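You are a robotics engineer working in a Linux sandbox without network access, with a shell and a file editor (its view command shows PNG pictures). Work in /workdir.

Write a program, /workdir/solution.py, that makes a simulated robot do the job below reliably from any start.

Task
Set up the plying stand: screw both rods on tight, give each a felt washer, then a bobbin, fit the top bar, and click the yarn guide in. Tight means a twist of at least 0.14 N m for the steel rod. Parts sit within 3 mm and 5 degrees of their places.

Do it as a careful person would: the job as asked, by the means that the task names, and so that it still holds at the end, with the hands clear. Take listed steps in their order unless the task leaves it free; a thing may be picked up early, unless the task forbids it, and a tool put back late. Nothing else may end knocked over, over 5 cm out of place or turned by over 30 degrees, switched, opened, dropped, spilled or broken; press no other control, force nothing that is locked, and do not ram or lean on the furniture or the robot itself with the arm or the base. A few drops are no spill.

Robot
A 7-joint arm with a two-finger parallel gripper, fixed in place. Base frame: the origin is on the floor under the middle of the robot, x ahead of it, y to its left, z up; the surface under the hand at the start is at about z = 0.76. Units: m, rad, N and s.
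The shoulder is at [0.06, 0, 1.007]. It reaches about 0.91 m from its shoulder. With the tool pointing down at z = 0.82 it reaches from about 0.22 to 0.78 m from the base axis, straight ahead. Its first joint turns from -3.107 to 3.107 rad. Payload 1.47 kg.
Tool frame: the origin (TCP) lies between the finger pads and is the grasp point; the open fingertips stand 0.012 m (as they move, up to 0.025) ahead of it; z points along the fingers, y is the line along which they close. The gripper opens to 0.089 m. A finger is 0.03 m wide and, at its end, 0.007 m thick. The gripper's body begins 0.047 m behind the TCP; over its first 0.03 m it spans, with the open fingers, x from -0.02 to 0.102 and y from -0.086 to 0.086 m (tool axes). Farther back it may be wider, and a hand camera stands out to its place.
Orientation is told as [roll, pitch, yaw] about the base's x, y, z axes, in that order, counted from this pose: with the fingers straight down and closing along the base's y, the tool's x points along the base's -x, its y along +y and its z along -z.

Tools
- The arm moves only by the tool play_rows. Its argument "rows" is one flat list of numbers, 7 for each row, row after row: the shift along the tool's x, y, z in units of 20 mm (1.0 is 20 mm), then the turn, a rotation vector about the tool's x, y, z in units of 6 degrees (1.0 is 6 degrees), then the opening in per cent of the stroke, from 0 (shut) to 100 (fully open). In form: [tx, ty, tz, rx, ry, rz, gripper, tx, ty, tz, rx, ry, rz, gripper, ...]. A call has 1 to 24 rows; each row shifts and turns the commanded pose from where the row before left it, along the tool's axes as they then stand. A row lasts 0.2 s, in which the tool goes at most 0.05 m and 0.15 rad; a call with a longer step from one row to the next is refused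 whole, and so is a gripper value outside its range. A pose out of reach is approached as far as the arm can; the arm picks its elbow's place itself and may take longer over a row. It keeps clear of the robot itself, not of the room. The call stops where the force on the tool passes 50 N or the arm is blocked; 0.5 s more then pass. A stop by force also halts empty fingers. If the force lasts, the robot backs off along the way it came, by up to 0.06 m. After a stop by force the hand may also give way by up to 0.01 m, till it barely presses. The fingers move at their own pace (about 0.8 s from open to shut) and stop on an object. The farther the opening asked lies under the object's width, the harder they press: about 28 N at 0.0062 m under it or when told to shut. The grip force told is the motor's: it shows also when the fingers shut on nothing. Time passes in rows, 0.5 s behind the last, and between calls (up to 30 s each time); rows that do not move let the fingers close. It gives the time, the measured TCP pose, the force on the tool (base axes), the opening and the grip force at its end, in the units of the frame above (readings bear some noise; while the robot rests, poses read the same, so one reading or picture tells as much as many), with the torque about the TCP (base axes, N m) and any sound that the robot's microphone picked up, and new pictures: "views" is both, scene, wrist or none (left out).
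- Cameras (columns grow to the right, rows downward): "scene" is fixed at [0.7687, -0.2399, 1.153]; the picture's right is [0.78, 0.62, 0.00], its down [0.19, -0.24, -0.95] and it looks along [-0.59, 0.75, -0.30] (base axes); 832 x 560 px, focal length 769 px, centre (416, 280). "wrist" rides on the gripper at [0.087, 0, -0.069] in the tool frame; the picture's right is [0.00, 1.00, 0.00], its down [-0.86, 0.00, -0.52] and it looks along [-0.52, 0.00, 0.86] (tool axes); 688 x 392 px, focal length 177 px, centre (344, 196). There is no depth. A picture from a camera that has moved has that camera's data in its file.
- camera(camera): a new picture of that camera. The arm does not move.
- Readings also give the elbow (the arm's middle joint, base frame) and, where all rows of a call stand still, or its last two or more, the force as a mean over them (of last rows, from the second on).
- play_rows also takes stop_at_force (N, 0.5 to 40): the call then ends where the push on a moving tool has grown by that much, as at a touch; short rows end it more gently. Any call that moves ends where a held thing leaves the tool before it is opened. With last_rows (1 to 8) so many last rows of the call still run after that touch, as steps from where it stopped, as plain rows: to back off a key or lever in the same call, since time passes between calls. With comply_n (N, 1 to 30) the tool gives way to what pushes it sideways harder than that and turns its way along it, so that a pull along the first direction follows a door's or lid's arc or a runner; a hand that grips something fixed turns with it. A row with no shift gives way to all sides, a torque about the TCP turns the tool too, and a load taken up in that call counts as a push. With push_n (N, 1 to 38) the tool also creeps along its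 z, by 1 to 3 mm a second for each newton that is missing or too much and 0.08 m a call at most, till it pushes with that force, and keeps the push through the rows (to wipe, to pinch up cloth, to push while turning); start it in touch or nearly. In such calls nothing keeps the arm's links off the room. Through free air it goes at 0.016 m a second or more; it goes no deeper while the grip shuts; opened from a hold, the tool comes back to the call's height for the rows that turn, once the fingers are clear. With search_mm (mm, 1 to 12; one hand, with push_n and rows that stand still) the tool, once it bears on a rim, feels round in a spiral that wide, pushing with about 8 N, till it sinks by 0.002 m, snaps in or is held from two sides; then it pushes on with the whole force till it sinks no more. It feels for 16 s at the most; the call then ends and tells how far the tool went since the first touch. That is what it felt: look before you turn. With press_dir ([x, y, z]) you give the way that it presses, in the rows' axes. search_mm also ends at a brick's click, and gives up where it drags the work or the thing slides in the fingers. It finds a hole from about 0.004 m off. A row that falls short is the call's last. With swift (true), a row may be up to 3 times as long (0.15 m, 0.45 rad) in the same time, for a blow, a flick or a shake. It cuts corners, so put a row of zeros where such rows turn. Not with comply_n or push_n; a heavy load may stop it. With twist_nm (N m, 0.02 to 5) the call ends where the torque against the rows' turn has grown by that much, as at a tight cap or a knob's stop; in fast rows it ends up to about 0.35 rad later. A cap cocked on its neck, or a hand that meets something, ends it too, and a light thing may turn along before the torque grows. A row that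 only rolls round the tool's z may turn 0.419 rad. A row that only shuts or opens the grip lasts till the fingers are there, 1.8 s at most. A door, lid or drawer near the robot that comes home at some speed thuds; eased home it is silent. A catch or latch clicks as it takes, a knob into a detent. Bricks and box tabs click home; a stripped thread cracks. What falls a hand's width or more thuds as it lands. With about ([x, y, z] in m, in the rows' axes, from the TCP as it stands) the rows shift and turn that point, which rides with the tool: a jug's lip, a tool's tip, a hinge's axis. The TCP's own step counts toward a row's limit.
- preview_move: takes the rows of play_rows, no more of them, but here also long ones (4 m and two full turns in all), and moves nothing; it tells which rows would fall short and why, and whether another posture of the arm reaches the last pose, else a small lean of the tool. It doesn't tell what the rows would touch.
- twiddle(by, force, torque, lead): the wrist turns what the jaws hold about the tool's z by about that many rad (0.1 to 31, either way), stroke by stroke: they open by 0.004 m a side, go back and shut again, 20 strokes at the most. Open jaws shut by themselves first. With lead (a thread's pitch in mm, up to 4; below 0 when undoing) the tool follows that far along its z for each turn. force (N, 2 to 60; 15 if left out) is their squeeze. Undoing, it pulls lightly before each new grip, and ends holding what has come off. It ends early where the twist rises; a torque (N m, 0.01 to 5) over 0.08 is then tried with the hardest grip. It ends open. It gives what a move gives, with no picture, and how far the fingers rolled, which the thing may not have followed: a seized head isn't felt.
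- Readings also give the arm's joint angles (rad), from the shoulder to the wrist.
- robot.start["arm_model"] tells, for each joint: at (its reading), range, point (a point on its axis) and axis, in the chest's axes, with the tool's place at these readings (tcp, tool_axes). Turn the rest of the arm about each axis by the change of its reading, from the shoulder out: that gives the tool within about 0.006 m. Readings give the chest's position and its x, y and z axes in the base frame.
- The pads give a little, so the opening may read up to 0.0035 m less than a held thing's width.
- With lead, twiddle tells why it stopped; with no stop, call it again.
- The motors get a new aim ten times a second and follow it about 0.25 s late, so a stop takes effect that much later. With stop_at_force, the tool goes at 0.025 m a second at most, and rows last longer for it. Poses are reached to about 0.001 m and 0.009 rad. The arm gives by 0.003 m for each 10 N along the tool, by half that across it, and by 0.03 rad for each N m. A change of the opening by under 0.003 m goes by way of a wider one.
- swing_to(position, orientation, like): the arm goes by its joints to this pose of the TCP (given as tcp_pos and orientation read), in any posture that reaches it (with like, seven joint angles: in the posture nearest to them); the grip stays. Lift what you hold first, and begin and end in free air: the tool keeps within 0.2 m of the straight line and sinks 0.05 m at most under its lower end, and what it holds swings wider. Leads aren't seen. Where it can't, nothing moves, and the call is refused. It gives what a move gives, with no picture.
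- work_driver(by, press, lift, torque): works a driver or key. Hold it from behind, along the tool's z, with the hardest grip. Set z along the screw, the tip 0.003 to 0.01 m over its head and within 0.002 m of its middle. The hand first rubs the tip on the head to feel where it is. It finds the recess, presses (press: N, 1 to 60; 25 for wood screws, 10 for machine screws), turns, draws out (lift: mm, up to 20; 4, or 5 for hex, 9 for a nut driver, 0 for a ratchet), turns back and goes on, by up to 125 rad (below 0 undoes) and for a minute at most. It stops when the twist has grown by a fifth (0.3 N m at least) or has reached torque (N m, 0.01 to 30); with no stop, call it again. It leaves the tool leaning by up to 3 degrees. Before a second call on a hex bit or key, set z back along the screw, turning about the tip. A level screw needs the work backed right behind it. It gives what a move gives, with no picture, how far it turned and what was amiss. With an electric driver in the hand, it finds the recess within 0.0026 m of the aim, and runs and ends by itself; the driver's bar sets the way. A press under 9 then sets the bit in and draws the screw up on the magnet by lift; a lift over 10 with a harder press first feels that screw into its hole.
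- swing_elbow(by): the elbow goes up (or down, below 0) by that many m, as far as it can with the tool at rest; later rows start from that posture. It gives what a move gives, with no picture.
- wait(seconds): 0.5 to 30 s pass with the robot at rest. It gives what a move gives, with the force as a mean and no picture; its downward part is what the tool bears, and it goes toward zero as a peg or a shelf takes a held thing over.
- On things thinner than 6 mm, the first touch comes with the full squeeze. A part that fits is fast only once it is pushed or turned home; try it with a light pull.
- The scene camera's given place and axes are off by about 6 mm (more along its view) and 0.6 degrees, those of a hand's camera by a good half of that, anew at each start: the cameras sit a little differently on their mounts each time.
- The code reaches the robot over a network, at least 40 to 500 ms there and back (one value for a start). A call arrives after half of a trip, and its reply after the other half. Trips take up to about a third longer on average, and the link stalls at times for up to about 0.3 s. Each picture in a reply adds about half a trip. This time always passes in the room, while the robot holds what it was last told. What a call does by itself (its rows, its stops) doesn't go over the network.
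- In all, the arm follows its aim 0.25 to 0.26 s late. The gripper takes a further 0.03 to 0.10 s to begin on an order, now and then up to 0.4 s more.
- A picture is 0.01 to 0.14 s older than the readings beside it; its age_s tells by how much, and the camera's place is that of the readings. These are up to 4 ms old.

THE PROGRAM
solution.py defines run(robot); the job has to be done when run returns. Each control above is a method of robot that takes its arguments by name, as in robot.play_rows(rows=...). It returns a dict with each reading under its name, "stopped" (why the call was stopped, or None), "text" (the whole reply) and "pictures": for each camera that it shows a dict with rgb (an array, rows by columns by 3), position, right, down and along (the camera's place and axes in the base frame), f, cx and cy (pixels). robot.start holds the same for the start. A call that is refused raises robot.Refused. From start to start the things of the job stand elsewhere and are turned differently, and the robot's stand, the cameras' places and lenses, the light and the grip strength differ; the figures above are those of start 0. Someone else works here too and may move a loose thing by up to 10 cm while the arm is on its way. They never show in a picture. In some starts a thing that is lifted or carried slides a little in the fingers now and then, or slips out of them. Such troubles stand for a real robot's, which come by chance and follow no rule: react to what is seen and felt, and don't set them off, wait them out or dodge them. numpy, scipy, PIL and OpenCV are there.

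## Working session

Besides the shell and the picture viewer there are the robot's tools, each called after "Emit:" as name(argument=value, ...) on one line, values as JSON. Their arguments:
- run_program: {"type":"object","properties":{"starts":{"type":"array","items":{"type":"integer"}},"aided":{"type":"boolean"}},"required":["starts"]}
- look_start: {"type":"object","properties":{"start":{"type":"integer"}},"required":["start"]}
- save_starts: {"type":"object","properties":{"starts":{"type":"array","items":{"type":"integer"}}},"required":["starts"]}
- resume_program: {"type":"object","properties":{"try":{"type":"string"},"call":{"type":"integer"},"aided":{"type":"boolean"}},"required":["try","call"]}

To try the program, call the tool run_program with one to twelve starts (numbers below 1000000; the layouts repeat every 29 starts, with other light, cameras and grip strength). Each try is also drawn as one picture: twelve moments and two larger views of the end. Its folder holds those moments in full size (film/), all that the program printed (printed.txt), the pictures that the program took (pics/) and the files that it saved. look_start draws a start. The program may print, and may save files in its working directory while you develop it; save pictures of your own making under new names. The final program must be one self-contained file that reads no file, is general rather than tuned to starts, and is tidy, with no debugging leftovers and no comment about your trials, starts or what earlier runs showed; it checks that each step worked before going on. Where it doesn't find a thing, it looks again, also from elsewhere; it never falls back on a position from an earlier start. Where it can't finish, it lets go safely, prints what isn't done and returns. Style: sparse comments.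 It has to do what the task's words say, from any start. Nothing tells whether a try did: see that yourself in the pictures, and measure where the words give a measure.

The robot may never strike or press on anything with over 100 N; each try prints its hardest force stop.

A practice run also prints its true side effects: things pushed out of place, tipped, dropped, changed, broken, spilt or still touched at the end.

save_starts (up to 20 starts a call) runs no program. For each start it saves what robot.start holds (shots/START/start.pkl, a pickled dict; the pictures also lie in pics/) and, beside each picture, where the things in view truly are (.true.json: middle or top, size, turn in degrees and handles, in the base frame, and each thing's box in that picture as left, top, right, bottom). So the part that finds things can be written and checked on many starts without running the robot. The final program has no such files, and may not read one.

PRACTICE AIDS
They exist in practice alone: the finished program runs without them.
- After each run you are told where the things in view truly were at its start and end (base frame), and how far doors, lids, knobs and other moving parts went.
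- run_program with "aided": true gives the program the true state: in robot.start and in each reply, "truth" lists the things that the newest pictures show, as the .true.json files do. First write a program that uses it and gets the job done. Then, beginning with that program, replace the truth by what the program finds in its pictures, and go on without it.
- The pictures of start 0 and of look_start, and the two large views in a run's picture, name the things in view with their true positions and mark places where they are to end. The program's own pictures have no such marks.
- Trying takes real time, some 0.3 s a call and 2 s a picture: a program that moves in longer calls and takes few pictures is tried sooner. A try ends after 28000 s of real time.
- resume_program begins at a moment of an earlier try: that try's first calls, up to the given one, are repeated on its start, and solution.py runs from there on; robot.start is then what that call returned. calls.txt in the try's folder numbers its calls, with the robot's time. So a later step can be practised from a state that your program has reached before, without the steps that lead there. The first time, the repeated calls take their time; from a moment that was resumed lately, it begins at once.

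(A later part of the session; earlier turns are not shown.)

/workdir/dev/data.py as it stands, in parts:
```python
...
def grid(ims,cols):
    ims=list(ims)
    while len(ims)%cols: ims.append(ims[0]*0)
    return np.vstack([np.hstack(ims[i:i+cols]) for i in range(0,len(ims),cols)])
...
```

```bash
cd /workdir; cat src/e1_handling.py
```

```text
@dataclass
class Grasp:
    """How a part is taken: the grip's height on it and its width there, the opening to come
    with, how far the pads reach below the grip, the lift that must be in reach, the hand's
    tilt with the part upright, the part's lean as it is taken, how much narrower it may read,
    how far from the middle the grip is, and the degrees by which the hand may roll."""
    height: float
    width: float
    opening: float
    depth: float
    lift: float
    tilt: float = 0.0
    lean: float = 0.0
    give: float = 0.004
    along: float = 0.0
    rolls: tuple = (0,)

    @property
    def point(self):
        ahead = axes_of([0, 0, 0, 0, 0, self.tilt])[0]
        return pad_point(self.tilt + self.lean, self.width, self.depth) - self.along * ahead

    @property
    def hold(self):
        return hold_for(self.point, self.tilt, self.height)

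    def tilted(self, *degrees, **changes):
        return [replace(self, tilt=tilt, **changes) for tilt in rad(degrees)]

    def sideways(self, *degrees, **changes):
        return [replace(grasp, lean=-np.sign(grasp.tilt) * np.pi / 2) for grasp in self.tilted(*degrees, **changes)]


SHAFT = Grasp(0.127, 0.010, 0.030, 0.024, 0.10, give=0.002)
FOOT = Grasp(0.013, 0.025, 0.040, 0.0105, 0.10, rad(39))
RING = Grasp(0.0815, 0.021, 0.031, 0.022, 0.07, give=0.019)
FLANGE = Grasp(0.096, 0.058, 0.076, 0.024, 0.12)
FLANKS = Grasp(0.009, 0.022, 0.036, 0.0065, 0.10, rolls=(0, -6, 6, -12, 12))
EDGE = Grasp(0.018, 0.014, 0.025, 0.004, 0.07, rolls=(0, -10, 10))
GRASPS = {
    "rod": SHAFT.tilted(0, -12, -20, -28, -36),
    "washer": Grasp(0.003, 0.038, 0.052, 0.0075, 0.10).tilted(0, -12, -20, -28, 12, -36, 24, -45, 36),
    "bobbin": FLANGE.tilted(0, -12, -20, -28),
    "bar": FLANKS.tilted(0, -10, 10, -20, 20, -30, -36),
    "guide": RING.tilted(10, -10, 20, -20) + RING.tilted(10, -10, 0, -5, 5, -8, depth=0.011),
}
SIDES = {
    "rod": [Grasp(height, 0.010, 0.024, 0.0075, 0.07) for height in (0.075, 0.1, 0.055, 0.034, 0.122)]
    + [Grasp(height, 0.010, 0.020, 0.003, 0.07, rolls=(-15, 15)) for height in (0.075, 0.034, 0.122)]
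    + [Grasp(0.006, 0.025, 0.036, 0.005, 0.07, rolls=(0, -15, 15))],
    "bobbin": [Grasp(height, 0.049, 0.070, 0.018, 0.07) for height in (0.065, 0.035)]
    + [Grasp(height, 0.049, opening, depth, 0.07, rolls=rolls) for height in (0.065, 0.035)
       for opening, depth, rolls in ((0.06, 0.009, (0, -12, 12)), (0.089, 0.012, (-30, 30)))],
    "guide": [Grasp(height, 0.018, 0.030, 0.0075, 0.07) for height in (0.055, 0.035, 0.022)],
}
RIGHTING_GRASPS = {
    "rod": SIDES["rod"][0].sideways(-55, 50, -68, 62, -80) + SIDES["rod"][1].sideways(-55, 50, -68, 62, -80, -87),
    "bobbin": SIDES["bobbin"][0].sideways(-55, 50, -68, -80),
    "guide": SIDES["guide"][0].sideways(-55, 50, -68, -80) + SIDES["guide"][1].sideways(-55, 50, -68),
}
HEADINGS = rad(np.arange(-175, 180, 5))
PITCH = 0.00125
TURN = 2 * np.pi
TIGHT = 0.14
HOVER = 0.035
FALLEN_LEEWAY = 0.15

# Ways across: how far out they may run, and by what angle they step aside at the ends.
DETOURS = [(0.9, 0), (0.62, 0), (0.54, 0), (0.46, 0), (0.58, 0.12), (0.58, -0.12), (0.58, 0.22), (0.58, -0.22)]
# Rounds of viewpoints: degrees aside of the work's bearing, distance out, degrees of turn.
VIEWPOINTS = [[(-12, 0.5, 70), (0, 0.47, 0), (12, 0.5, -70)],
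              [(32, 0.52, 0), (0, 0.58, 0), (-32, 0.52, 0)],
              [(-22, 0.38, 0), (22, 0.38, 0), (0, 0.5, 130)]]


def grasps_for(part):
    if part.lying:
        return RIGHTING_GRASPS[part.kind]
    return [grasp if part.holder else replace(grasp, depth=min(grasp.depth, grasp.height - 0.0005))
            for grasp in GRASPS[part.kind]]


def spare_grasps(part):
    """Grasps that are good enough to move a loose part to a better spot."""
    if part.lying:
        return [grasp for tilts in ((-90, 90), (-70, 70, -110, 110), (-52, 52, -128, 128), (-36, 36, -144, 144))
                for side in SIDES[part.kind] for grasp in side.sideways(*tilts)]
    if part.kind == "bar":
        plain = EDGE if part.edgewise else FLANKS
        return [grasp for along in (0, 0.03, -0.03, 0.06, -0.06)
                for grasp in plain.tilted(0, -20, 20, -36, 36, -52, along=along, lift=0.07)]
    return FLANGE.tilted(0, -20, 20, -36, 36, -52, lift=0.07) if part.kind == "bobbin" else grasps_for(part)


class Handling:
    """Looking, carrying, taking and inserting, for any of the parts."""

    def __init__(self, robot):
        self.arm = Arm(robot)
        self.scene = Scene(robot, self.arm)
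        self.side = work_bearing(robot.start)
        self.grasp = self.source = None
        self.failed = []

    def survey(self, parts, first=0):
        """Looks over the table, from ever other places, till these parts are accounted for."""
        arm, scene = self.arm, self.scene
        for viewpoints in np.roll(VIEWPOINTS, -first, axis=0):
            views = []
            for aside, radius, turn in viewpoints:
                pose = lookout(self.side + rad(aside), radius, rad(turn))
                if scene.held or apply(arm.tool, hand_points(arm.gap))[:, 2].min() < ROD_TOP + 0.06:
                    self.travel(pose)
                if not scene.held:
                    arm.swing(pose)
                views.append(scene.snap())
            parts = scene.account(views, lookout(self.side, 0.55), parts)
            if not parts:
                return
        raise Lost(f"the {parts[0].kind} is nowhere to be seen")

    def sites(self):
        """Where the base is and where the parts came from; they mark out the work's room."""
        scene = self.scene
        return np.array([scene.base.local[:2, 3], *[scene.spot(part.home, 0)[:2] for part in scene.parts if part.home]])

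    def beyond(self, poses):
        """The far side of the table as an obstacle: other things stand there."""
        outward = spin(self.side)[:, 0]
        far = np.max(np.vstack([self.sites(), poses[:, :2]]) @ outward)
        return block((far + 0.35) * outward, TABLE + 0.1, half=(0.3, 1), yaw=self.side)

    def merit(self, poses, grasp, lift, without=()):
        """Above zero where the hand has room and reach, 1 where it has plenty of both."""
        room = self.arm.kinematics.room
        reach = np.minimum(room(poses) - 0.05, room(raised(poses, lift)))
        blocks = self.scene.blocks(without)
        roll, tilt = np.abs(poses[:, 4:]).min(0)
        if roll > 0.5 or grasp.lean and tilt > 0.5:
            blocks.append(self.beyond(poses))
        space = clearance(poses, hand_points(grasp.opening), blocks) - 0.002
        return np.minimum(np.tanh(reach / 0.3), np.tanh(space / 0.01))

    def highest(self, pose, level):
        """The pose raised towards level, as far as the arm reaches."""
        ladder = np.linspace(pose, raised(pose, max(0, level - pose[2])), 24)
        return ladder[max(0, np.cumprod(self.arm.kinematics.room(raised(ladder, 0.008)) > 0.03).sum() - 1)]

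    def route(self, goal, opening=None):
        """Key poses to above the goal: over the top of everything, or round it where reach demands that."""
        arm, held = self.arm, self.scene.held
        points = hand_points(max(arm.gap, opening or 0))
        if held:
            points = np.vstack([points, apply(held.local, held.shell())])
        level = ROD_TOP + HOVER - (points @ axes_of([arm.pose, goal]).transpose(0, 2, 1))[..., 2].min()
        tops = np.array([self.highest(arm.pose, level), self.highest(goal, level)])
        best, route, blocks = 0.003, None, self.scene.blocks()
        for attitude in (arm.pose[4:], 0) if held else (0,):
            for limit, aside in () if route else DETOURS:
                steps = swung(tops, aside * (tops[:, 2] < level - 0.01))
                vias = swung(steps, 0, limit)
                vias[:, 2] = np.maximum(vias[:, 2], level)
                if limit < 0.8:
                    vias[:, 4:] = attitude
                keys = [tops[0], steps[0], *vias, steps[1], tops[1]]
                path = between(keys, step=0.015)
                if arm.kinematics.room(path)[1:].min(initial=1) > 0:
                    space = clearance(path, points, blocks, 0.025).min()
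                    if space > best + 0.001:
                        best, route = space, keys
                    if space > 0.02:
                        break
        return route

    def travel(self, goal, opening=None):
        arm, held, route = self.arm, self.scene.held, self.route(goal, opening)
        if not route:
            raise Trouble("no free way for the hand")
        for leg in (route[:3], route[3:], [goal]) if held else (route[:3], [*route[3:], goal]):
            clear = arm.play(between([arm.pose, *leg]))
            self.check_hold()
            if not clear:
                raise Trouble("the arm was stopped on its way")
            arm.opening = opening or arm.opening
        arm.raise_elbow()
        arm.settle(goal)

    def descend(self, point, goal, force=4):
        """Lowers a tool-frame point onto the goal, easing off sideways rubs; gives the height left."""
        arm = self.arm
        for _ in range(12):
            before = arm.at(point)
            way = np.clip(goal - before, (-0.001, -0.001, -1), (0.001, 0.001, 0))
            if arm.shift(way, step=0.005, stop_at_force=force) or arm.clicked or before[2] - arm.at(point)[2] < 0.001:
                break
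        return arm.at(point)[2] - goal[2]

    def pick_options(self, part, grasp):
        """The poses in which the part could be taken so, and their merits."""
        frame = self.scene.frame(part)
        point = apply(frame, grasp.height * UP)
        headings = bearing(point) + HEADINGS
        if part.kind in ("bar", "guide") or part.lying:
            headings = yaw_of(frame) + rad([0, 180] if part.kind == "bar" else [-90, 90])
        tilts = grasp.tilt + lean_of(frame, headings)
        poses = pose_for(point, grasp.point, headings, tilts, rad(grasp.rolls)[:, None]).reshape(-1, 6)
        slant = np.abs(axes_of(poses)[:, :, 1] @ frame[:3, 2])
        merits = self.merit(poses, grasp, grasp.lift, (part, *self.scene.under(point))) - 2 * slant
        if part.holder is None and part.home.holder:
            merits += FALLEN_LEEWAY
        for pose in self.failed:
            merits[np.all(np.abs(wrap(poses - pose)) < (0.012, 0.012, 0.012, 0.5, 0.05, 0.05), axis=1)] /= 2
        return poses, merits

    def choose_grasp(self, part, placing, grasps, best=0.0):
        """The grasp that serves best both for taking the part and for placing it; early ones count more."""
        choice = None
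        for rank, grasp in enumerate(grasps):
            weight = max(0.95, 1 - 0.6 / len(grasps)) ** rank
            if weight <= best:
                break
            merit = weight * min(1, self.pick_options(part, grasp)[1].max())
            if merit > best:
                merit = min(merit, weight * placing(grasp))
            if merit > best:
                best, choice = merit, grasp
        return choice

    def reach_round(self, part, grasp, pose):
        """Brings the open fingers down on both sides of the part, by sight."""
        arm, scene = self.arm, self.scene
        yaw, leeway = yaw_of(scene.frame(part)), 0.009 * part.lying

        def spot():
            return apply(scene.frame(part), grasp.height * UP)

        self.travel(raised(pose, min(grasp.lift, part.height - grasp.height + grasp.depth + 0.025)), grasp.opening)
        scene.look()
        if scene.misses(scene.root(part) if part.kind == "rod" else part):
            raise Trouble(f"the {part.kind} is not where it was")
        heading = pose[3] + wrap(yaw_of(scene.frame(part)) - yaw)
        arm.settle(pose_for(np.r_[spot()[:2], arm.at(grasp.point)[2]], grasp.point, heading, pose[5], pose[4]))
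        if self.descend(grasp.point, spot(), 3) > 0.004 + leeway:
            raise Trouble(f"the hand met something near the {part.kind}")
        scene.look()
        error = spot() - arm.at(grasp.point)
        if np.linalg.norm(error) > 0.006 + leeway:
            raise Trouble(f"the {part.kind} is not between the fingers")
        if np.linalg.norm(error) > 0.001:
            arm.shift(error, stop_at_force=5)

    def shut(self, part):
        self.arm.grip(0)
        if not self.grips():
            raise Trouble(f"the fingers missed the {part.kind}")

    def grips(self):
        return self.grasp.width - self.grasp.give < self.arm.gap < self.grasp.width + 0.003

    def pick(self, part, placing):
        """Takes the part so that it can be placed, after moving it to a better spot if need be."""
        grasps = grasps_for(part)
        grasp = self.choose_grasp(part, placing, grasps, 0.04 * (part.holder is None))
        if not grasp and part.holder is None:
            self.lay_out(part, [grasp for grasp in grasps if placing(grasp) > 0.05][:3])
            grasp = self.choose_grasp(part, placing, grasps)
        self.lift(part, grasp)

    def lift(self, part, grasp):
        if not grasp:
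            raise Cramped(f"no way to take the {part.kind} to its place")
        self.grasp = grasp
        poses, merits = self.pick_options(part, grasp)
        self.failed.append(poses[merits.argmax()])
        self.reach_round(part, grasp, self.failed[-1])
        self.shut(part)
        self.source, self.failed, self.arm.sounds = (self.arm.pose, self.scene.frame(part), part.holder), [], ""
        self.scene.take(part, self.grasp.height)
        self.arm.shift(0.03 * UP, step=0.008)
        self.check_hold()
        self.scene.look()
        self.scene.shake(0.7)

    def check_hold(self):
        if self.scene.held and not self.grips():
            raise Trouble(f"the {self.scene.held.kind} has slipped")

    def place_poses(self, hold, seat, height, turns=None, rolls=0.0):
        """Poses that put a held part's underside at height over a seat, turned so against its holder."""
        point = self.scene.spot(seat, height)
        headings = bearing(point) + HEADINGS if turns is None else yaw_of(self.scene.frame(seat.holder)) + turns
        return holding(hold, point, headings, rolls)

    def present(self, seat, turn, roll=0.0):
        """Holds the part just over the entry to its seat, aligned by sight."""
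        arm, scene = self.arm, self.scene
        part = scene.held

        def over(gap):
            return self.place_poses(part.local, seat, seat.entry + gap, turn, roll)[0]

        goal = over(HOVER)
        if np.linalg.norm(goal[:2] - arm.pose[:2]) > 0.015 or np.abs(wrap(goal - arm.pose)[3:]).max() > 0.1:
            self.travel(self.highest(over(0.015), goal[2]))
        if arm.pose[2] > over(0.011)[2]:
            self.check_hold()
            scene.look()
            arm.settle(np.r_[over(0)[:2], arm.pose[2], over(0)[3:]])
            if self.descend(part.local[:3, 3], scene.spot(seat, seat.entry + 0.008), 3) > 0.002:
                scene.feel(seat.entry)
        arm.shift(max(0, over(0.008)[2] - arm.pose[2]) * UP, step=0.01)
        self.check_hold()
        scene.look()
        if seat.holder and scene.misses(seat.holder):
            self.survey([seat.holder])
            raise Trouble(f"the {seat.holder.kind} is not where it was")
        arm.settle(over(0.003))

    def lower(self, seat, end, force=4):
        """Lowers the held part into a seat, down to end or till it bears; gives the height it got to."""
        scene = self.scene
        height = end + self.descend(scene.held.local[:3, 3], scene.spot(seat, end), force)
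        self.check_hold()
        if height > seat.entry - 0.002:
            scene.feel(seat.entry)
        if seat.holder:
            scene.jog(seat.holder, 0.7)
        scene.shake(0.4)
        return height

    def gauge(self, seat, turn):
        """Touches the held rod's foot on its peg, off centre, to feel how far down it hangs."""
        aside = replace(seat, at=seat.at + spin(turn) @ (0, 0.0075))
        self.present(aside, turn)
        self.lower(aside, seat.entry - 0.025, 3)
        self.scene.feel(seat.entry)

    def insert(self, seat, end, turn, roll=0.0):
        """Threads the held part into a seat down to end, trying around where it catches."""
        if self.scene.held.kind == "rod":
            self.gauge(seat, turn)
        offsets = [(0, 0)] * 2 + [spin(angle) @ (0.0011, 0) for angle in rad([0, 180, 60, 240, 120, 300])]
        deep = end + np.clip((seat.entry - end) / 2, 0.0035, 0.012)
        for attempt, offset in enumerate(offsets):
            aim = replace(seat, at=np.add(seat.at, offset))
            self.present(aim, turn, roll)
            height = self.lower(aim, end)
            if height > deep and attempt in (3, 7):
                self.arm.press(6)
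                height = self.lower(aim, end)
            if height < deep or self.arm.clicked:
                return
            if seat.entry - 0.008 < height < seat.entry - 0.002:
                self.scene.feel(seat.entry)
        raise Trouble(f"the {self.scene.held.kind} does not go on")

    def fit(self, part, seat, end, options):
        """Takes the part and inserts it in the best of the poses that options gives; gives its turn."""
        if part.holder is not HAND:
            self.pick(part, lambda grasp: options(grasp, grasp.hold)[1].max())
        poses, merits = options(self.grasp, part.local)
        if merits.max() < -0.1:
            self.put_back()
            raise Trouble(f"the {part.kind} has to be taken anew")
        upright = axes_of(poses[merits.argmax()]) @ part.local[:3, :3]
        heading, roll, _ = Rotation.from_matrix(upright).as_euler("ZXY")
        turn = heading - yaw_of(self.scene.frame(seat.holder))
        self.insert(seat, end if abs(roll) < 0.06 else seat.entry - 0.007, turn, roll)
        return turn

    def release(self, seat, yaw=0.0):
        self.arm.grip(self.grasp.opening)
        self.scene.seat(self.scene.held, seat, yaw)

    def lay_out(self, part, wanted):
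        """Moves a loose part to where there is room to take it with one of the wanted grasps.

        A bar that stands edgewise is tipped over there.
        """
        middles = [(a + b) / 2 for a, b in combinations_with_replacement(self.sites(), 2)]
        frames = np.array([part.resting(*spot, TABLE, yaw, part.lying) for yaw in HEADINGS[::6]
                           for spot in 0.04 * np.unique(np.round(np.divide(middles, 0.04)), axis=0)])
        x, y = frames[:, :2, 2 if part.lying else 0].T
        tip = rad(46) * part.edgewise

        def options(grasp, roll=0.0, limit=1.0):
            poses = pose_for((frames @ (0, 0, grasp.height, 1))[:, :3], grasp.point,
                             np.arctan2(y, x) + np.pi * (grasp.lean < 0), grasp.tilt + grasp.lean, roll)
            space = clearance(poses, apply(grasp.hold, part.shell()), self.scene.blocks((part,)))
            return poses, np.minimum(self.merit(poses, grasp, grasp.lift, (part,)), space / 0.02 - 0.5).clip(max=limit)

        good = np.max([options(grasp)[1] for grasp in wanted] or 0, axis=0)
        self.lift(part, self.choose_grasp(part, lambda grasp: options(grasp, tip, good)[1].max(), spare_grasps(part)))
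        poses, merits = options(self.grasp, tip, good)
        for best in np.argsort(-merits)[:12]:
            if merits[best] > 0 and self.route(raised(poses[best], 0.055)):
                self.source = poses[best], frames[best], None
                break
        self.let_go()
        if tip:
            self.arm.shift(-0.03 * self.arm.axes[:, 2])
            part.holder = part.local = None
            self.survey([part])

    def stand_up(self, part):
        """Sets a part that has fallen over back upright, where it came from."""
        def options(grasp, hold):
            poses = self.place_poses(hold, part.home, part.home.height)
            return poses, self.merit(poses, grasp, 0.07, (part,))

        self.release(part.home, self.fit(part, part.home, part.home.height - 0.002, options) + np.pi / 2)

    def recover(self, part, failures):
        """Takes stock of the table. A part that is still held well stays in the hand for a second try."""
        scene = self.scene
        if failures % 3 == 2 or not (scene.held and self.grips()):
            self.put_back()
        if not scene.held:
            stray = part.holder is not scene.base and part not in scene.bodies()
            self.survey(scene.bodies() + [part] * stray, failures // 2)

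    def allow_for_slip(self):
        """A part that has slipped has left the fingers, or else it hangs by a thinner end."""
        part = self.scene.held
        if part and self.arm.gap < 0.002:
            part.holder = part.local = None
        elif part and not self.grips():
            self.grasp = replace(self.grasp, width=self.arm.gap)
            self.scene.hang(0.042 if part.kind == "rod" else 0)

    def put_back(self):
        """Returns what the hand holds, by sight if it came from the board."""
        self.allow_for_slip()
        part, board = self.scene.held, self.scene.board
        if part and self.source[2] is board:
            self.insert(part.home, part.home.height - 0.002, self.source[0][3] - yaw_of(board.local))
            self.release(part.home, wrap(yaw_of(self.source[1]) - yaw_of(board.local)))
        self.let_go()

    def let_go(self):
        """Sets down what the hand holds where it was taken, and opens the fingers."""
        arm, scene = self.arm, self.scene
        self.allow_for_slip()
        if scene.held:
            pose, frame, _ = self.source
            self.travel(raised(pose, 0.055))
            self.descend(np.zeros(3), pose[:3], 3)
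            scene.stand(scene.held, frame, edgewise=scene.held.edgewise)
        if not arm.opening:
            arm.grip(self.grasp.opening)

    def withdraw(self):
        self.travel(lookout(self.side))
```

```bash
cd /workdir; cat src/d3_scene.py; ls runs/036_start9; cat runs/036_start9/printed.txt
```

```text
PLAY_MM = {"rod": 0.2, "washer": 1.0, "bobbin": 0.7, "bar": 0.4, "guide": 0.4}
SWAY_DEGREES = {"rod": (0.2, 0.25, 0), "washer": (0.3, 0.3, 0), "bobbin": (0.3, 0.5, 0),
                "bar": (0.3, 0.6, 0.3), "guide": (0.5, 0.5, 0)}
SEEN = 0.45


def in_reach(points):
    return np.abs(np.linalg.norm(np.asarray(points)[..., :2] - SHOULDER, axis=-1) - 0.54) < 0.33


def work_bearing(start):
    """The direction of the job: where the first pictures show purple yarn and red felt."""
    yarn, felt = [], []
    for view in map(View, start["pictures"].values()):
        red, green, blue = cv2.split(cv2.blur(view.image, (5, 5)))
        for points, mask in ((yarn, np.minimum(red, blue) > 1.5 * green + 12), (felt, red > green + blue + 60)):
            cast = view.cast(np.argwhere(mask)[:, ::-1], TABLE + 0.04)
            points.extend(cast[in_reach(cast)])
    middles = [np.mean(points, axis=0) for points in (yarn, felt) if points]
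    return bearing(np.mean(middles or [start["tcp_pos"]], axis=0))


class Scene(Tracker):
    """Where the parts are, as far as the hand camera has shown it."""

    def __init__(self, robot, arm):
        self.robot, self.view, self.gripped = robot, None, None
        self.base, self.board = Part("base"), Part("board")
        stock = [("rod", (-0.03, 0.06), 0.018, 0.031), ("rod", (0.03, 0.06), 0.018, 0.031),
                 ("washer", (-0.0345, 0), 0.026, 0.031), ("washer", (0.0345, 0), 0.026, 0.031),
                 ("guide", (0, -0.06), 0.004, 0.018)]
        stock = [Part(kind, home=Seat(self.board, at, TABLE + z, TABLE + entry)) for kind, at, z, entry in stock]
        super().__init__(arm, [self.board, self.base, Part("bobbin"), Part("bobbin"), Part("bar"), *stock])
        for part in stock:
            self.seat(part, part.home)

    @property
    def held(self):
        return next((part for part in self.parts if part.holder is HAND), None)

    def of_kind(self, kind):
        return [part for part in self.parts if part.kind == kind]

    def bodies(self):
        return [part for part in self.placed() if part.holder is None]

    def spot(self, seat, height):
        return np.r_[apply(self.frame(seat.holder), (*seat.at, 0))[:2], height]

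    def covers(self, part, point):
        """Whether the point lies in the part's footprint."""
        local, solid = apply(np.linalg.inv(self.frame(part)), point), part.solids[0]
        return np.all(np.abs(local[:2]) < np.add(solid.half, solid.radius))

    def under(self, point):
        return [body for body in (self.base, self.board) if self.covers(body, point)]

    def ground(self, point):
        return TABLE + max((body.solids[0].high for body in self.under(point)), default=0)

    def blocks(self, without=()):
        blocks = []
        for part in (part for part in self.placed() if part not in without and part.holder is not HAND):
            frame = self.frame(part)
            for solid in (solid for solid in part.solids if solid.high > solid.low):
                ends = apply(frame, [(*solid.at, solid.low), (*solid.at, solid.high)])
                shape = (0, (solid.radius, (solid.high - solid.low) / 2)) if part.lying else (solid.radius, solid.half)
                blocks.append(block(ends.mean(0), ends[:, 2].max() + part.lying * solid.radius, *shape, yaw_of(frame)))
        return blocks

    def seat(self, part, seat, yaw=0.0, doubt=0.0):
        part.holder, part.askew, part.edgewise, play = seat.holder, False, False, PLAY_MM[part.kind] + doubt
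        self.set_place(part, placement(*seat.at, seat.height - TABLE * bool(seat.holder), yaw),
                       (play, play, 0.2 + doubt), (2 * doubt, 2 * doubt, 0))

    def stand(self, part, local, askew=False, edgewise=False):
        part.holder, part.askew, part.edgewise = None, askew, edgewise
        self.set_place(part, local, (0, 0, 0), (0, 0, 0))
        self.jog(part, 5 if askew else 3)

    def jog(self, body, mm):
        """Allows for a loose body having shifted and turned."""
        turn = 1.5 if body.lying else 0 if body.solids[0].radius else 0.8
        self.loosen(body, mm * np.array([1, 1, body.askew]), mm * np.array([2 * body.askew, 2 * body.askew, turn]),
                    body.height / 2)

    def take(self, part, height):
        frame = self.frame(part)
        grip = apply(np.linalg.inv(self.arm.tool) @ frame, height * UP) * (1, 0, 1)
        self.gripped = hold_for(grip, self.arm.pose[5] - lean_of(frame, self.arm.pose[3]), height), height
        part.holder = HAND
        self.slide(0, 1)

    def slide(self, by, doubt=2.0):
        """Takes the held part to have slid down so far since it was gripped."""
        (local, height), part = self.gripped, self.held
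        vague = 3 if part.askew else 1
        self.set_place(part, local @ placement(0, 0, -by), (0.5 * vague, 0.3, 0.6 * doubt ** 2),
                       np.multiply(SWAY_DEGREES[part.kind], doubt * vague), height)

    def hang(self, by):
        """Takes the held part to be gripped so much nearer to its top from now on."""
        local, height = self.gripped
        self.gripped = local @ placement(0, 0, -by), height + by
        self.slide(0)

    def shake(self, doubt):
        """Allows for the held part having shifted a little in the fingers."""
        self.loosen(self.held, np.multiply((0.2, 0, 1.2), doubt),
                    np.multiply(SWAY_DEGREES[self.held.kind], doubt), self.gripped[1])

    def feel(self, height):
        """Takes in that the held part's underside was felt at this height."""
        if abs(self.frame(self.held)[2, 3] - height) > 0.003:
            self.slide((self.arm.tool @ self.gripped[0])[2, 3] - height)
        self.measure(self.held, height)

    def snap(self):
        self.view = View(self.robot.camera(camera="wrist")["pictures"]["wrist"], self.mount)
        self.view.mask_hand(self.arm.tool, self.arm.gap)
        return self.view

    def guesses(self, part, views, around, span, lying=False):
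        """The frames in which the pictures suggest that the part rests."""
        faces, places = part.faces(lying), []
        for view in views:
            view.adjust(self.mount)
            for x, y, yaw in list(filter(in_reach, view.proposals(faces, around, span)))[:4 if part.home else 3]:
                pixel = view.project(np.array([[x, y, TABLE + faces[0].high]]))
                for ground in (BASE_TOP, TABLE + self.board.height, TABLE) if part.home else (TABLE,):
                    point = view.cast(pixel, ground + faces[0].high)[0]
                    if ground == TABLE or abs(self.ground(point) - ground) < 0.001:
                        break
                if all(np.hypot(*(point[:2] - other[:2])) > 0.008 or abs(np.sin(yaw - other[3])) > 0.1
                       for other in places):
                    places.append((*point[:2], ground, yaw))
        turns = (0, np.pi) if part.kind in ("base", "board") or part.kind == "guide" and lying else (0,)
        return [part.resting(*place[:3], place[3] + turn, lying) for place in places for turn in turns]

    def overlaps(self, part):
        """Whether the part is where its twin is, or before the work begins, any other body."""
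        rivals = self.of_kind(part.kind) if part.home else self.bodies()
        return any(self.covers(other, apply(self.frame(part), height * UP)) for height in (0, part.height / 2)
                   for other in rivals if other is not part and other in self.placed())

    def wrong_yarn(self, part, views):
        """Whether the place where the part should show purple yarn has another colour."""
        colours = [sample(view.image, (pixels - 3 * normals)[None])[0] for view in views
                   for _, solid, pixels, normals, *_ in self.marks(view, [part]) if solid.cue == "purple"]
        red, green, blue = np.vstack([*colours, np.zeros((0, 3))]).T
        return np.sum(np.minimum(red, blue) > 1.15 * green + 3) < 0.2 * len(red)

    def locate(self, part, changes, views, least):
        """Adopts the change that fits the pictures best, if one fits better than least."""
        before, best = self.state(), (least, None)
        for change in changes:
            change()
            if not self.overlaps(part):
                share, amount, _ = self.fit_all(views, self.family(part) or [part])
                if share * amount / (amount + 10) > best[0] and not self.wrong_yarn(part, views):
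                    best = share * amount / (amount + 10), self.state()
            self.restore(before)
        self.restore(best[1] or before)
        return best[1] is not None

    def seek(self, part, views, around, least):
        """Searches for a part; once the work has begun it may have fallen, or be on a seat."""
        fallen = part.home is not None
        changes = [partial(self.seat, part, seat, 0, 1.5) for seat in (part.home, part.goal) if seat and seat.holder]
        changes += [partial(self.stand, part, local, fallen and part.kind not in LYING_SOLIDS)
                    for local in self.guesses(replace(part, edgewise=False), views, around, 0.5)]
        if fallen and part.kind in LYING_SOLIDS:
            changes += [partial(self.stand, part, local, True)
                        for local in self.guesses(part, views, around, 0.5, lying=True)]
        found = self.locate(part, changes, views, least)
        if fallen and part.kind == "bar":
            changes = [partial(self.stand, part, local, edgewise=True)
                       for local in self.guesses(replace(part, edgewise=True), views, around, 0.5)]
            found |= self.locate(part, changes, views, self.trial(views, [part])[0] + 0.03 if found else least)
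        if found and part.lying:
            x, y, _ = apply(part.local, part.height / 2 * UP)
            propped = [part.resting(x, y, TABLE + rise, yaw_of(part.local), True, lean)
                       for rise in (0.005, 0.015, 0.025, 0.035) for lean in rad([-18, -9, 0, 9])]
            changes = [partial(self.stand, part, local, True) for local in (part.local, *propped)]
            self.locate(part, changes, views, least)
        if found and part.askew:
            middle, shell = apply(part.local, part.height / 2 * UP), part.shell()
            level = part.resting(*middle[:2], self.ground(middle), yaw_of(part.local), part.lying)
            if np.abs(apply(level, shell) - apply(part.local, shell))[:, 2].max() < 0.005:
                self.stand(part, level)
        return found

    def account(self, views, around, parts):
        """Checks these parts against the pictures and seeks the strays; gives those not found."""
        missing = []
        for part in parts:
            share = self.trial(views, self.family(part) or [part])[0] if part in self.placed() else 0
            if share < 0.6 and not self.seek(part, views, around, max(SEEN, share + 0.1)) and share < SEEN:
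                missing.append(part)
        return missing

    def explain(self, body, changes, good):
        """Where the body's fit to the picture is not good, adopts a change that clearly betters it."""
        def judged():
            share, amount, strain = self.trial([self.view], self.family(body))
            return share - 0.015 * strain, share, amount, self.state()

        score, share, amount, before = judged()
        best = score + 0.04, share, amount, before
        for change in changes if amount > 15 and score < good else ():
            change()
            best = max(best, judged(), key=lambda result: result[0])
            self.restore(before)
        self.restore(best[3])
        return best[1], amount

    def look(self):
        """Brings the estimate up to a new picture."""
        view, shown, moved = self.snap(), [], None
        for body in self.bodies():
            self.jog(body, 0.2)
            share, amount = self.explain(body, [partial(self.jog, body, 3)], 0.72)
            doubtful = share < 0.6 and amount > 30 and not body.lying and not body.edgewise
            guesses = self.guesses(body, [view], body.local[:2, 3], 0.12) if doubtful else []
            changes = [partial(self.stand, body, local) for local in guesses]
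            if self.locate(body, changes, [view], max(0.55, share + 0.15)):
                moved = body
            elif share > 0.3:
                shown += self.family(body)
        if self.held:
            # How far a rod has slid hardly shows from above; that is left to touch.
            slides = [0] if self.held.kind == "rod" else np.arange(0, 0.025, 0.004)
            self.explain(self.held, [partial(self.slide, by) for by in slides], 0.55)
            shown.append(self.held)
        self.fit(view, shown)
        if moved:
            raise Trouble(f"the {moved.kind} has been moved")

    def sees(self, part):
        return self.trial([self.view], self.family(part) or [part])[0] > 0.35

    def misses(self, part):
        """Whether the part ought to show in the last picture and does not."""
        share, amount, _ = self.trial([self.view], self.family(part) or [part])
        return amount > 15 and share < 0.3
calls.txt
film
film.png
log.pkl
pics
printed.txt
solution.py
trace.txt
DROP bobbin
Trouble with a bobbin: the bobbin has slipped.
found lying  [0.383 0.322 0.789]
DROP bobbin
Trouble with a bobbin: the bobbin has slipped.
Giving up: the bobbin is nowhere to be seen.
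Not done: a bobbin, the top bar, the yarn guide
```

View /workdir/runs/036_start9/film.png

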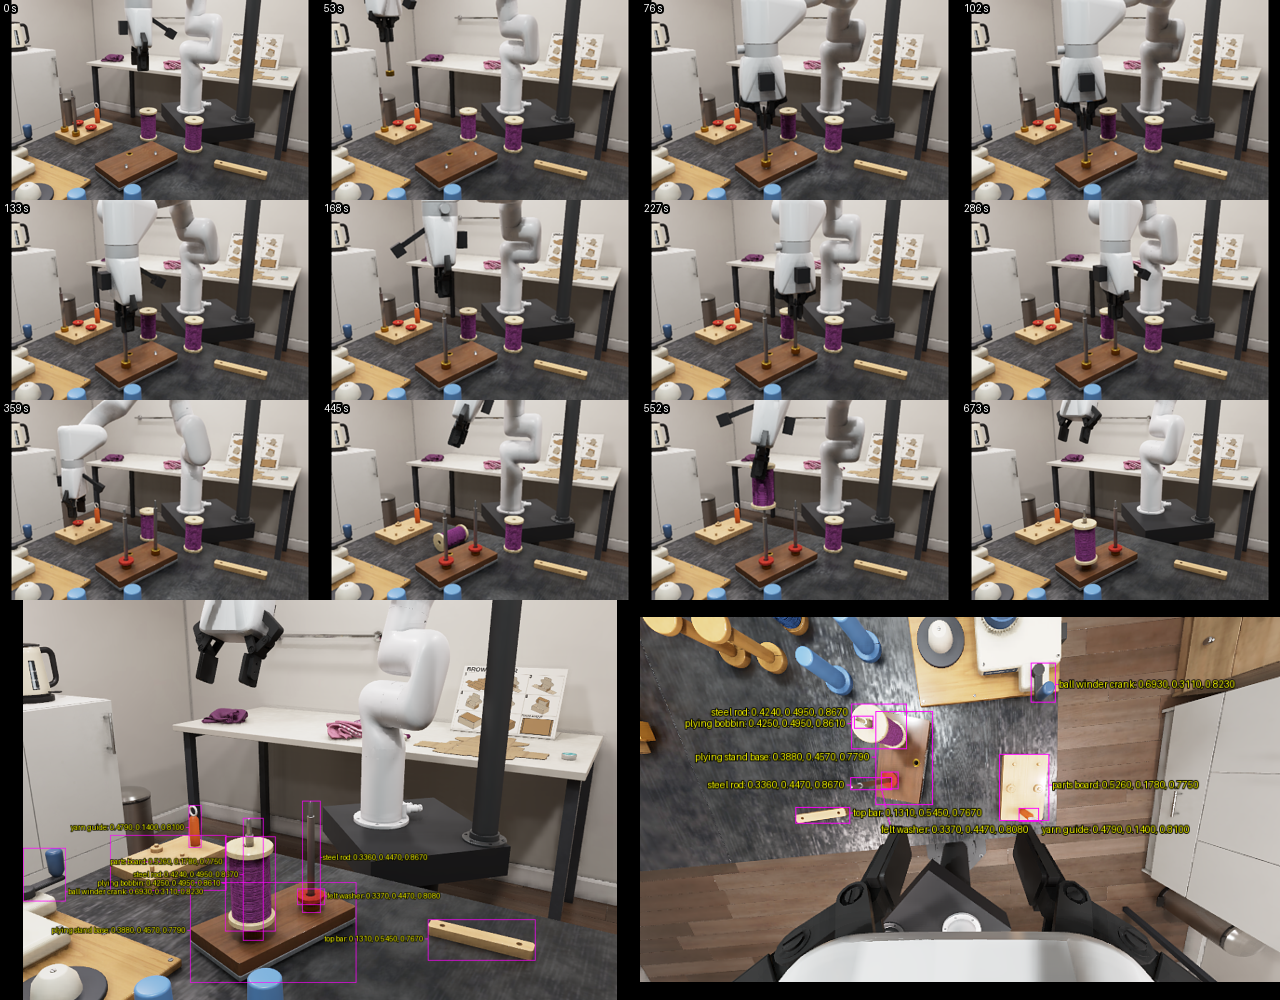

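```bash
cd /workdir; ls runs/036_start9/pics | tail -24; tail -30 runs/036_start9/trace.txt | cut -c1-220; cat dev/strip.py; cat dev/x_drop4.py
```

```text
296_wrist.json
296_wrist.png
300_wrist.json
300_wrist.png
303_wrist.json
303_wrist.png
309_wrist.json
309_wrist.png
311_wrist.json
311_wrist.png
313_wrist.json
313_wrist.png
316_wrist.json
316_wrist.png
318_wrist.json
318_wrist.png
320_wrist.json
320_wrist.png
322_wrist.json
322_wrist.png
324_wrist.json
324_wrist.png
326_wrist.json
326_wrist.png
   ##    base 0.58 [ 0.8 -0.1  0. ] bobbinH 0.78 [ 0.4 -0.2 -0.2] moved [ 0.7 -1.   0.5]
262 present>travel>p2 t592 [0.2044, 0.3915, 1.0724] [0.0, -0.002, 0.438] F [0.6, 0.0, 0.2] 0.01 gap 0.0704 q -0.066 1.962 -2.349 heard: thud
263 travel>p2>rest t593 [0.2047, 0.3917, 1.072] [0.0, 0.0, 0.438] F [-0.5, 0.4, 0.0] 0.0 gap 0.0704 q -0.066 1.962 -2.349
264 p2>grip>p2 t595 [0.2047, 0.3917, 1.0721] [0.0, 0.0, 0.438] F [0.0, -0.5, 0.5] -0.01 gap 0.0001 q -0.066 1.962 -2.349
   ## DROP bobbin
   ## Trouble with a bobbin: the bobbin has slipped.
265 let_go>grip>p2 t597 [0.2047, 0.3917, 1.0721] [0.0, 0.0, 0.438] F [-0.2, -0.6, -0.2] -0.04 gap 0.0755 q -0.066 1.962 -2.349
266 recover>survey>swing t600 [0.5019, 0.2342, 1.1003] [-0.002, 0.351, -1.429] F [1.0, -0.3, 0.8] -0.01 gap 0.0755 q -0.119 1.71 -1.44
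267 rec2>recover>survey camera
268 recover>survey>swing t604 [0.4209, 0.3006, 1.0998] [-0.002, 0.353, -2.449] F [1.2, 0.2, -1.0] -0.02 gap 0.0755 q 0.016 2.089 -0.003
269 rec2>recover>survey camera
270 recover>survey>swing t608 [0.3692, 0.3935, 1.0995] [-0.002, 0.349, 2.825] F [-1.1, 0.4, 0.1] 0.0 gap 0.0755 q 0.127 1.716 1.436
271 rec2>recover>survey camera
272 recover>survey>swing t623 [0.2222, 0.494, 1.1] [-0.002, 0.347, -1.885] F [0.0, 0.6, -0.3] -0.02 gap 0.0755 q 0.035 1.92 -0.01
273 rec2>recover>survey camera
274 recover>survey>swing t625 [0.5073, 0.3706, 1.0999] [0.0, 0.349, -2.447] F [0.7, -0.9, -1.3] -0.03 gap 0.0755 q -0.199 1.689 -0.017
275 rec2>recover>survey camera
276 recover>survey>swing t629 [0.5753, 0.0718, 1.1003] [0.001, 0.351, -3.004] F [0.3, -0.6, -0.2] 0.02 gap 0.0755 q -0.01 1.923 0.002
277 rec2>recover>survey camera
278 recover>survey>swing t644 [0.4226, 0.1163, 1.1002] [-0.002, 0.351, -2.836] F [-0.2, -0.1, 0.4] -0.02 gap 0.0755 q 0.009 2.323 -0.002
279 rec2>recover>survey camera
280 recover>survey>swing t647 [0.2394, 0.3355, 1.0998] [0.005, 0.347, -2.06] F [-0.2, 0.4, -0.9] -0.01 gap 0.0755 q 0.024 2.321 -0.014
281 rec2>recover>survey camera
282 recover>survey>swing t652 [0.4443, 0.3203, 1.0998] [0.003, 0.351, -0.176] F [-0.1, -0.7, 0.0] 0.0 gap 0.0755 q 0.045 1.236 -2.353
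283 rec2>recover>survey camera
   ## Giving up: the bobbin is nowhere to be seen.
284 withdraw>travel>p2 t672 [0.4219, 0.3007, 1.1008] [0.002, 0.351, -2.447] F [-0.9, -0.3, -1.1] -0.02 gap 0.0755 q 0.239 2.084 -0.075
285 travel>settle>swing t673 [0.4219, 0.3009, 1.1007] [0.004, 0.351, -2.445] F [0.0, -0.2, -0.6] 0.01 gap 0.0755 q 0.239 2.084 -0.077
   ## Not done: a bobbin, the top bar, the yarn guide
   ##   wall 994 cpu 116
"""strip.py run a b: the wrist pictures a..b of a run, cropped, with the camera height."""
import sys,glob,json,cv2,numpy as np
sys.path[:0]=['/workdir/dev']; from data import grid
ims=[]
for spec in sys.argv[1:]:
    run,a,b=spec.split(':')
    for f in sorted(glob.glob(f'/workdir/runs/{run}/pics/*_wrist.png')):
        n=int(f.split('/')[-1][:3])
        if int(a)<=n<=int(b):
            j=json.load(open(f[:-3]+'json')); im=cv2.imread(f)[60:310,219:469].copy(); cv2.putText(im,'%s %d z%.3f'%(run[-3:],n,j['position'][2]),(3,14),0,.5,(0,255,255),1); ims.append(im)
cv2.imwrite('/workdir/v/ov.png',grid(ims,6))

_real = _run
def _run(robot):
    rng = np.random.default_rng(int(abs(robot.start['tcp_pos'][0])*1e6)+SEED); left = Counter(DROPS); play = Arm.play; Job.tighten = lambda *a: None; dropped = []
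    def p2(arm, path, **o):
        held = robot.job.scene.held
        if held and left[held.kind] and held not in dropped and len(path) > 4 and _sys._getframe(1).f_code.co_name == 'travel' and (rng.random() < .55 or path[-1, 2]-path[0, 2] < .05):
            left[held.kind] -= 1; dropped.append(held); ax = axes_of(path); back = ax[:-1].transpose(0, 2, 1); k = int(rng.integers(1, max(2, len(path)-2)))
            rows = np.column_stack([np.einsum("nij,nj->ni", back, np.diff(path[:, :3], axis=0))/.02, Rotation.from_matrix(back@ax[1:]).as_rotvec()/rad(6), (arm.gap+.012)/.00089*(np.arange(1, len(path)) >= k)])
            for a in range(0, len(rows), 24): arm.read(robot.play_rows(rows=rows[a:a+24].ravel().tolist()))
            arm.rest(); arm.grip(0); print('DROP', held.kind); return True
        return play(arm, path, **o)
    Arm.play = p2; lay, rec = Job.lay_out, Job.recover
    def lay2(job, *a): print('LAY OUT'); lay(job, *a)
    def rec2(job, part, k):
        rec(job, part, k)
        if part.local is not None and not part.holder: print('found', 'edgewise'*part.edgewise+'lying'*int(part.lying), 'askew'*part.askew, apply(part.local, part.height/2*UP).round(3))
    Job.lay_out, Job.recover = lay2, rec2
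    _real(robot)
SEED, DROPS = 0, dict(bobbin=2, bar=1)
```

```bash
cd /workdir; export OMP_NUM_THREADS=1; python3 -c "
import cv2,sys,numpy as np
sys.path[:0]=['dev']; from data import grid
ims=[cv2.imread(f'runs/036_start9/pics/{n}_wrist.png') for n in (303,309,311,316,322,324)]
cv2.imwrite('v/ov.png',grid(ims,2))"
```

```text
(no output)
```

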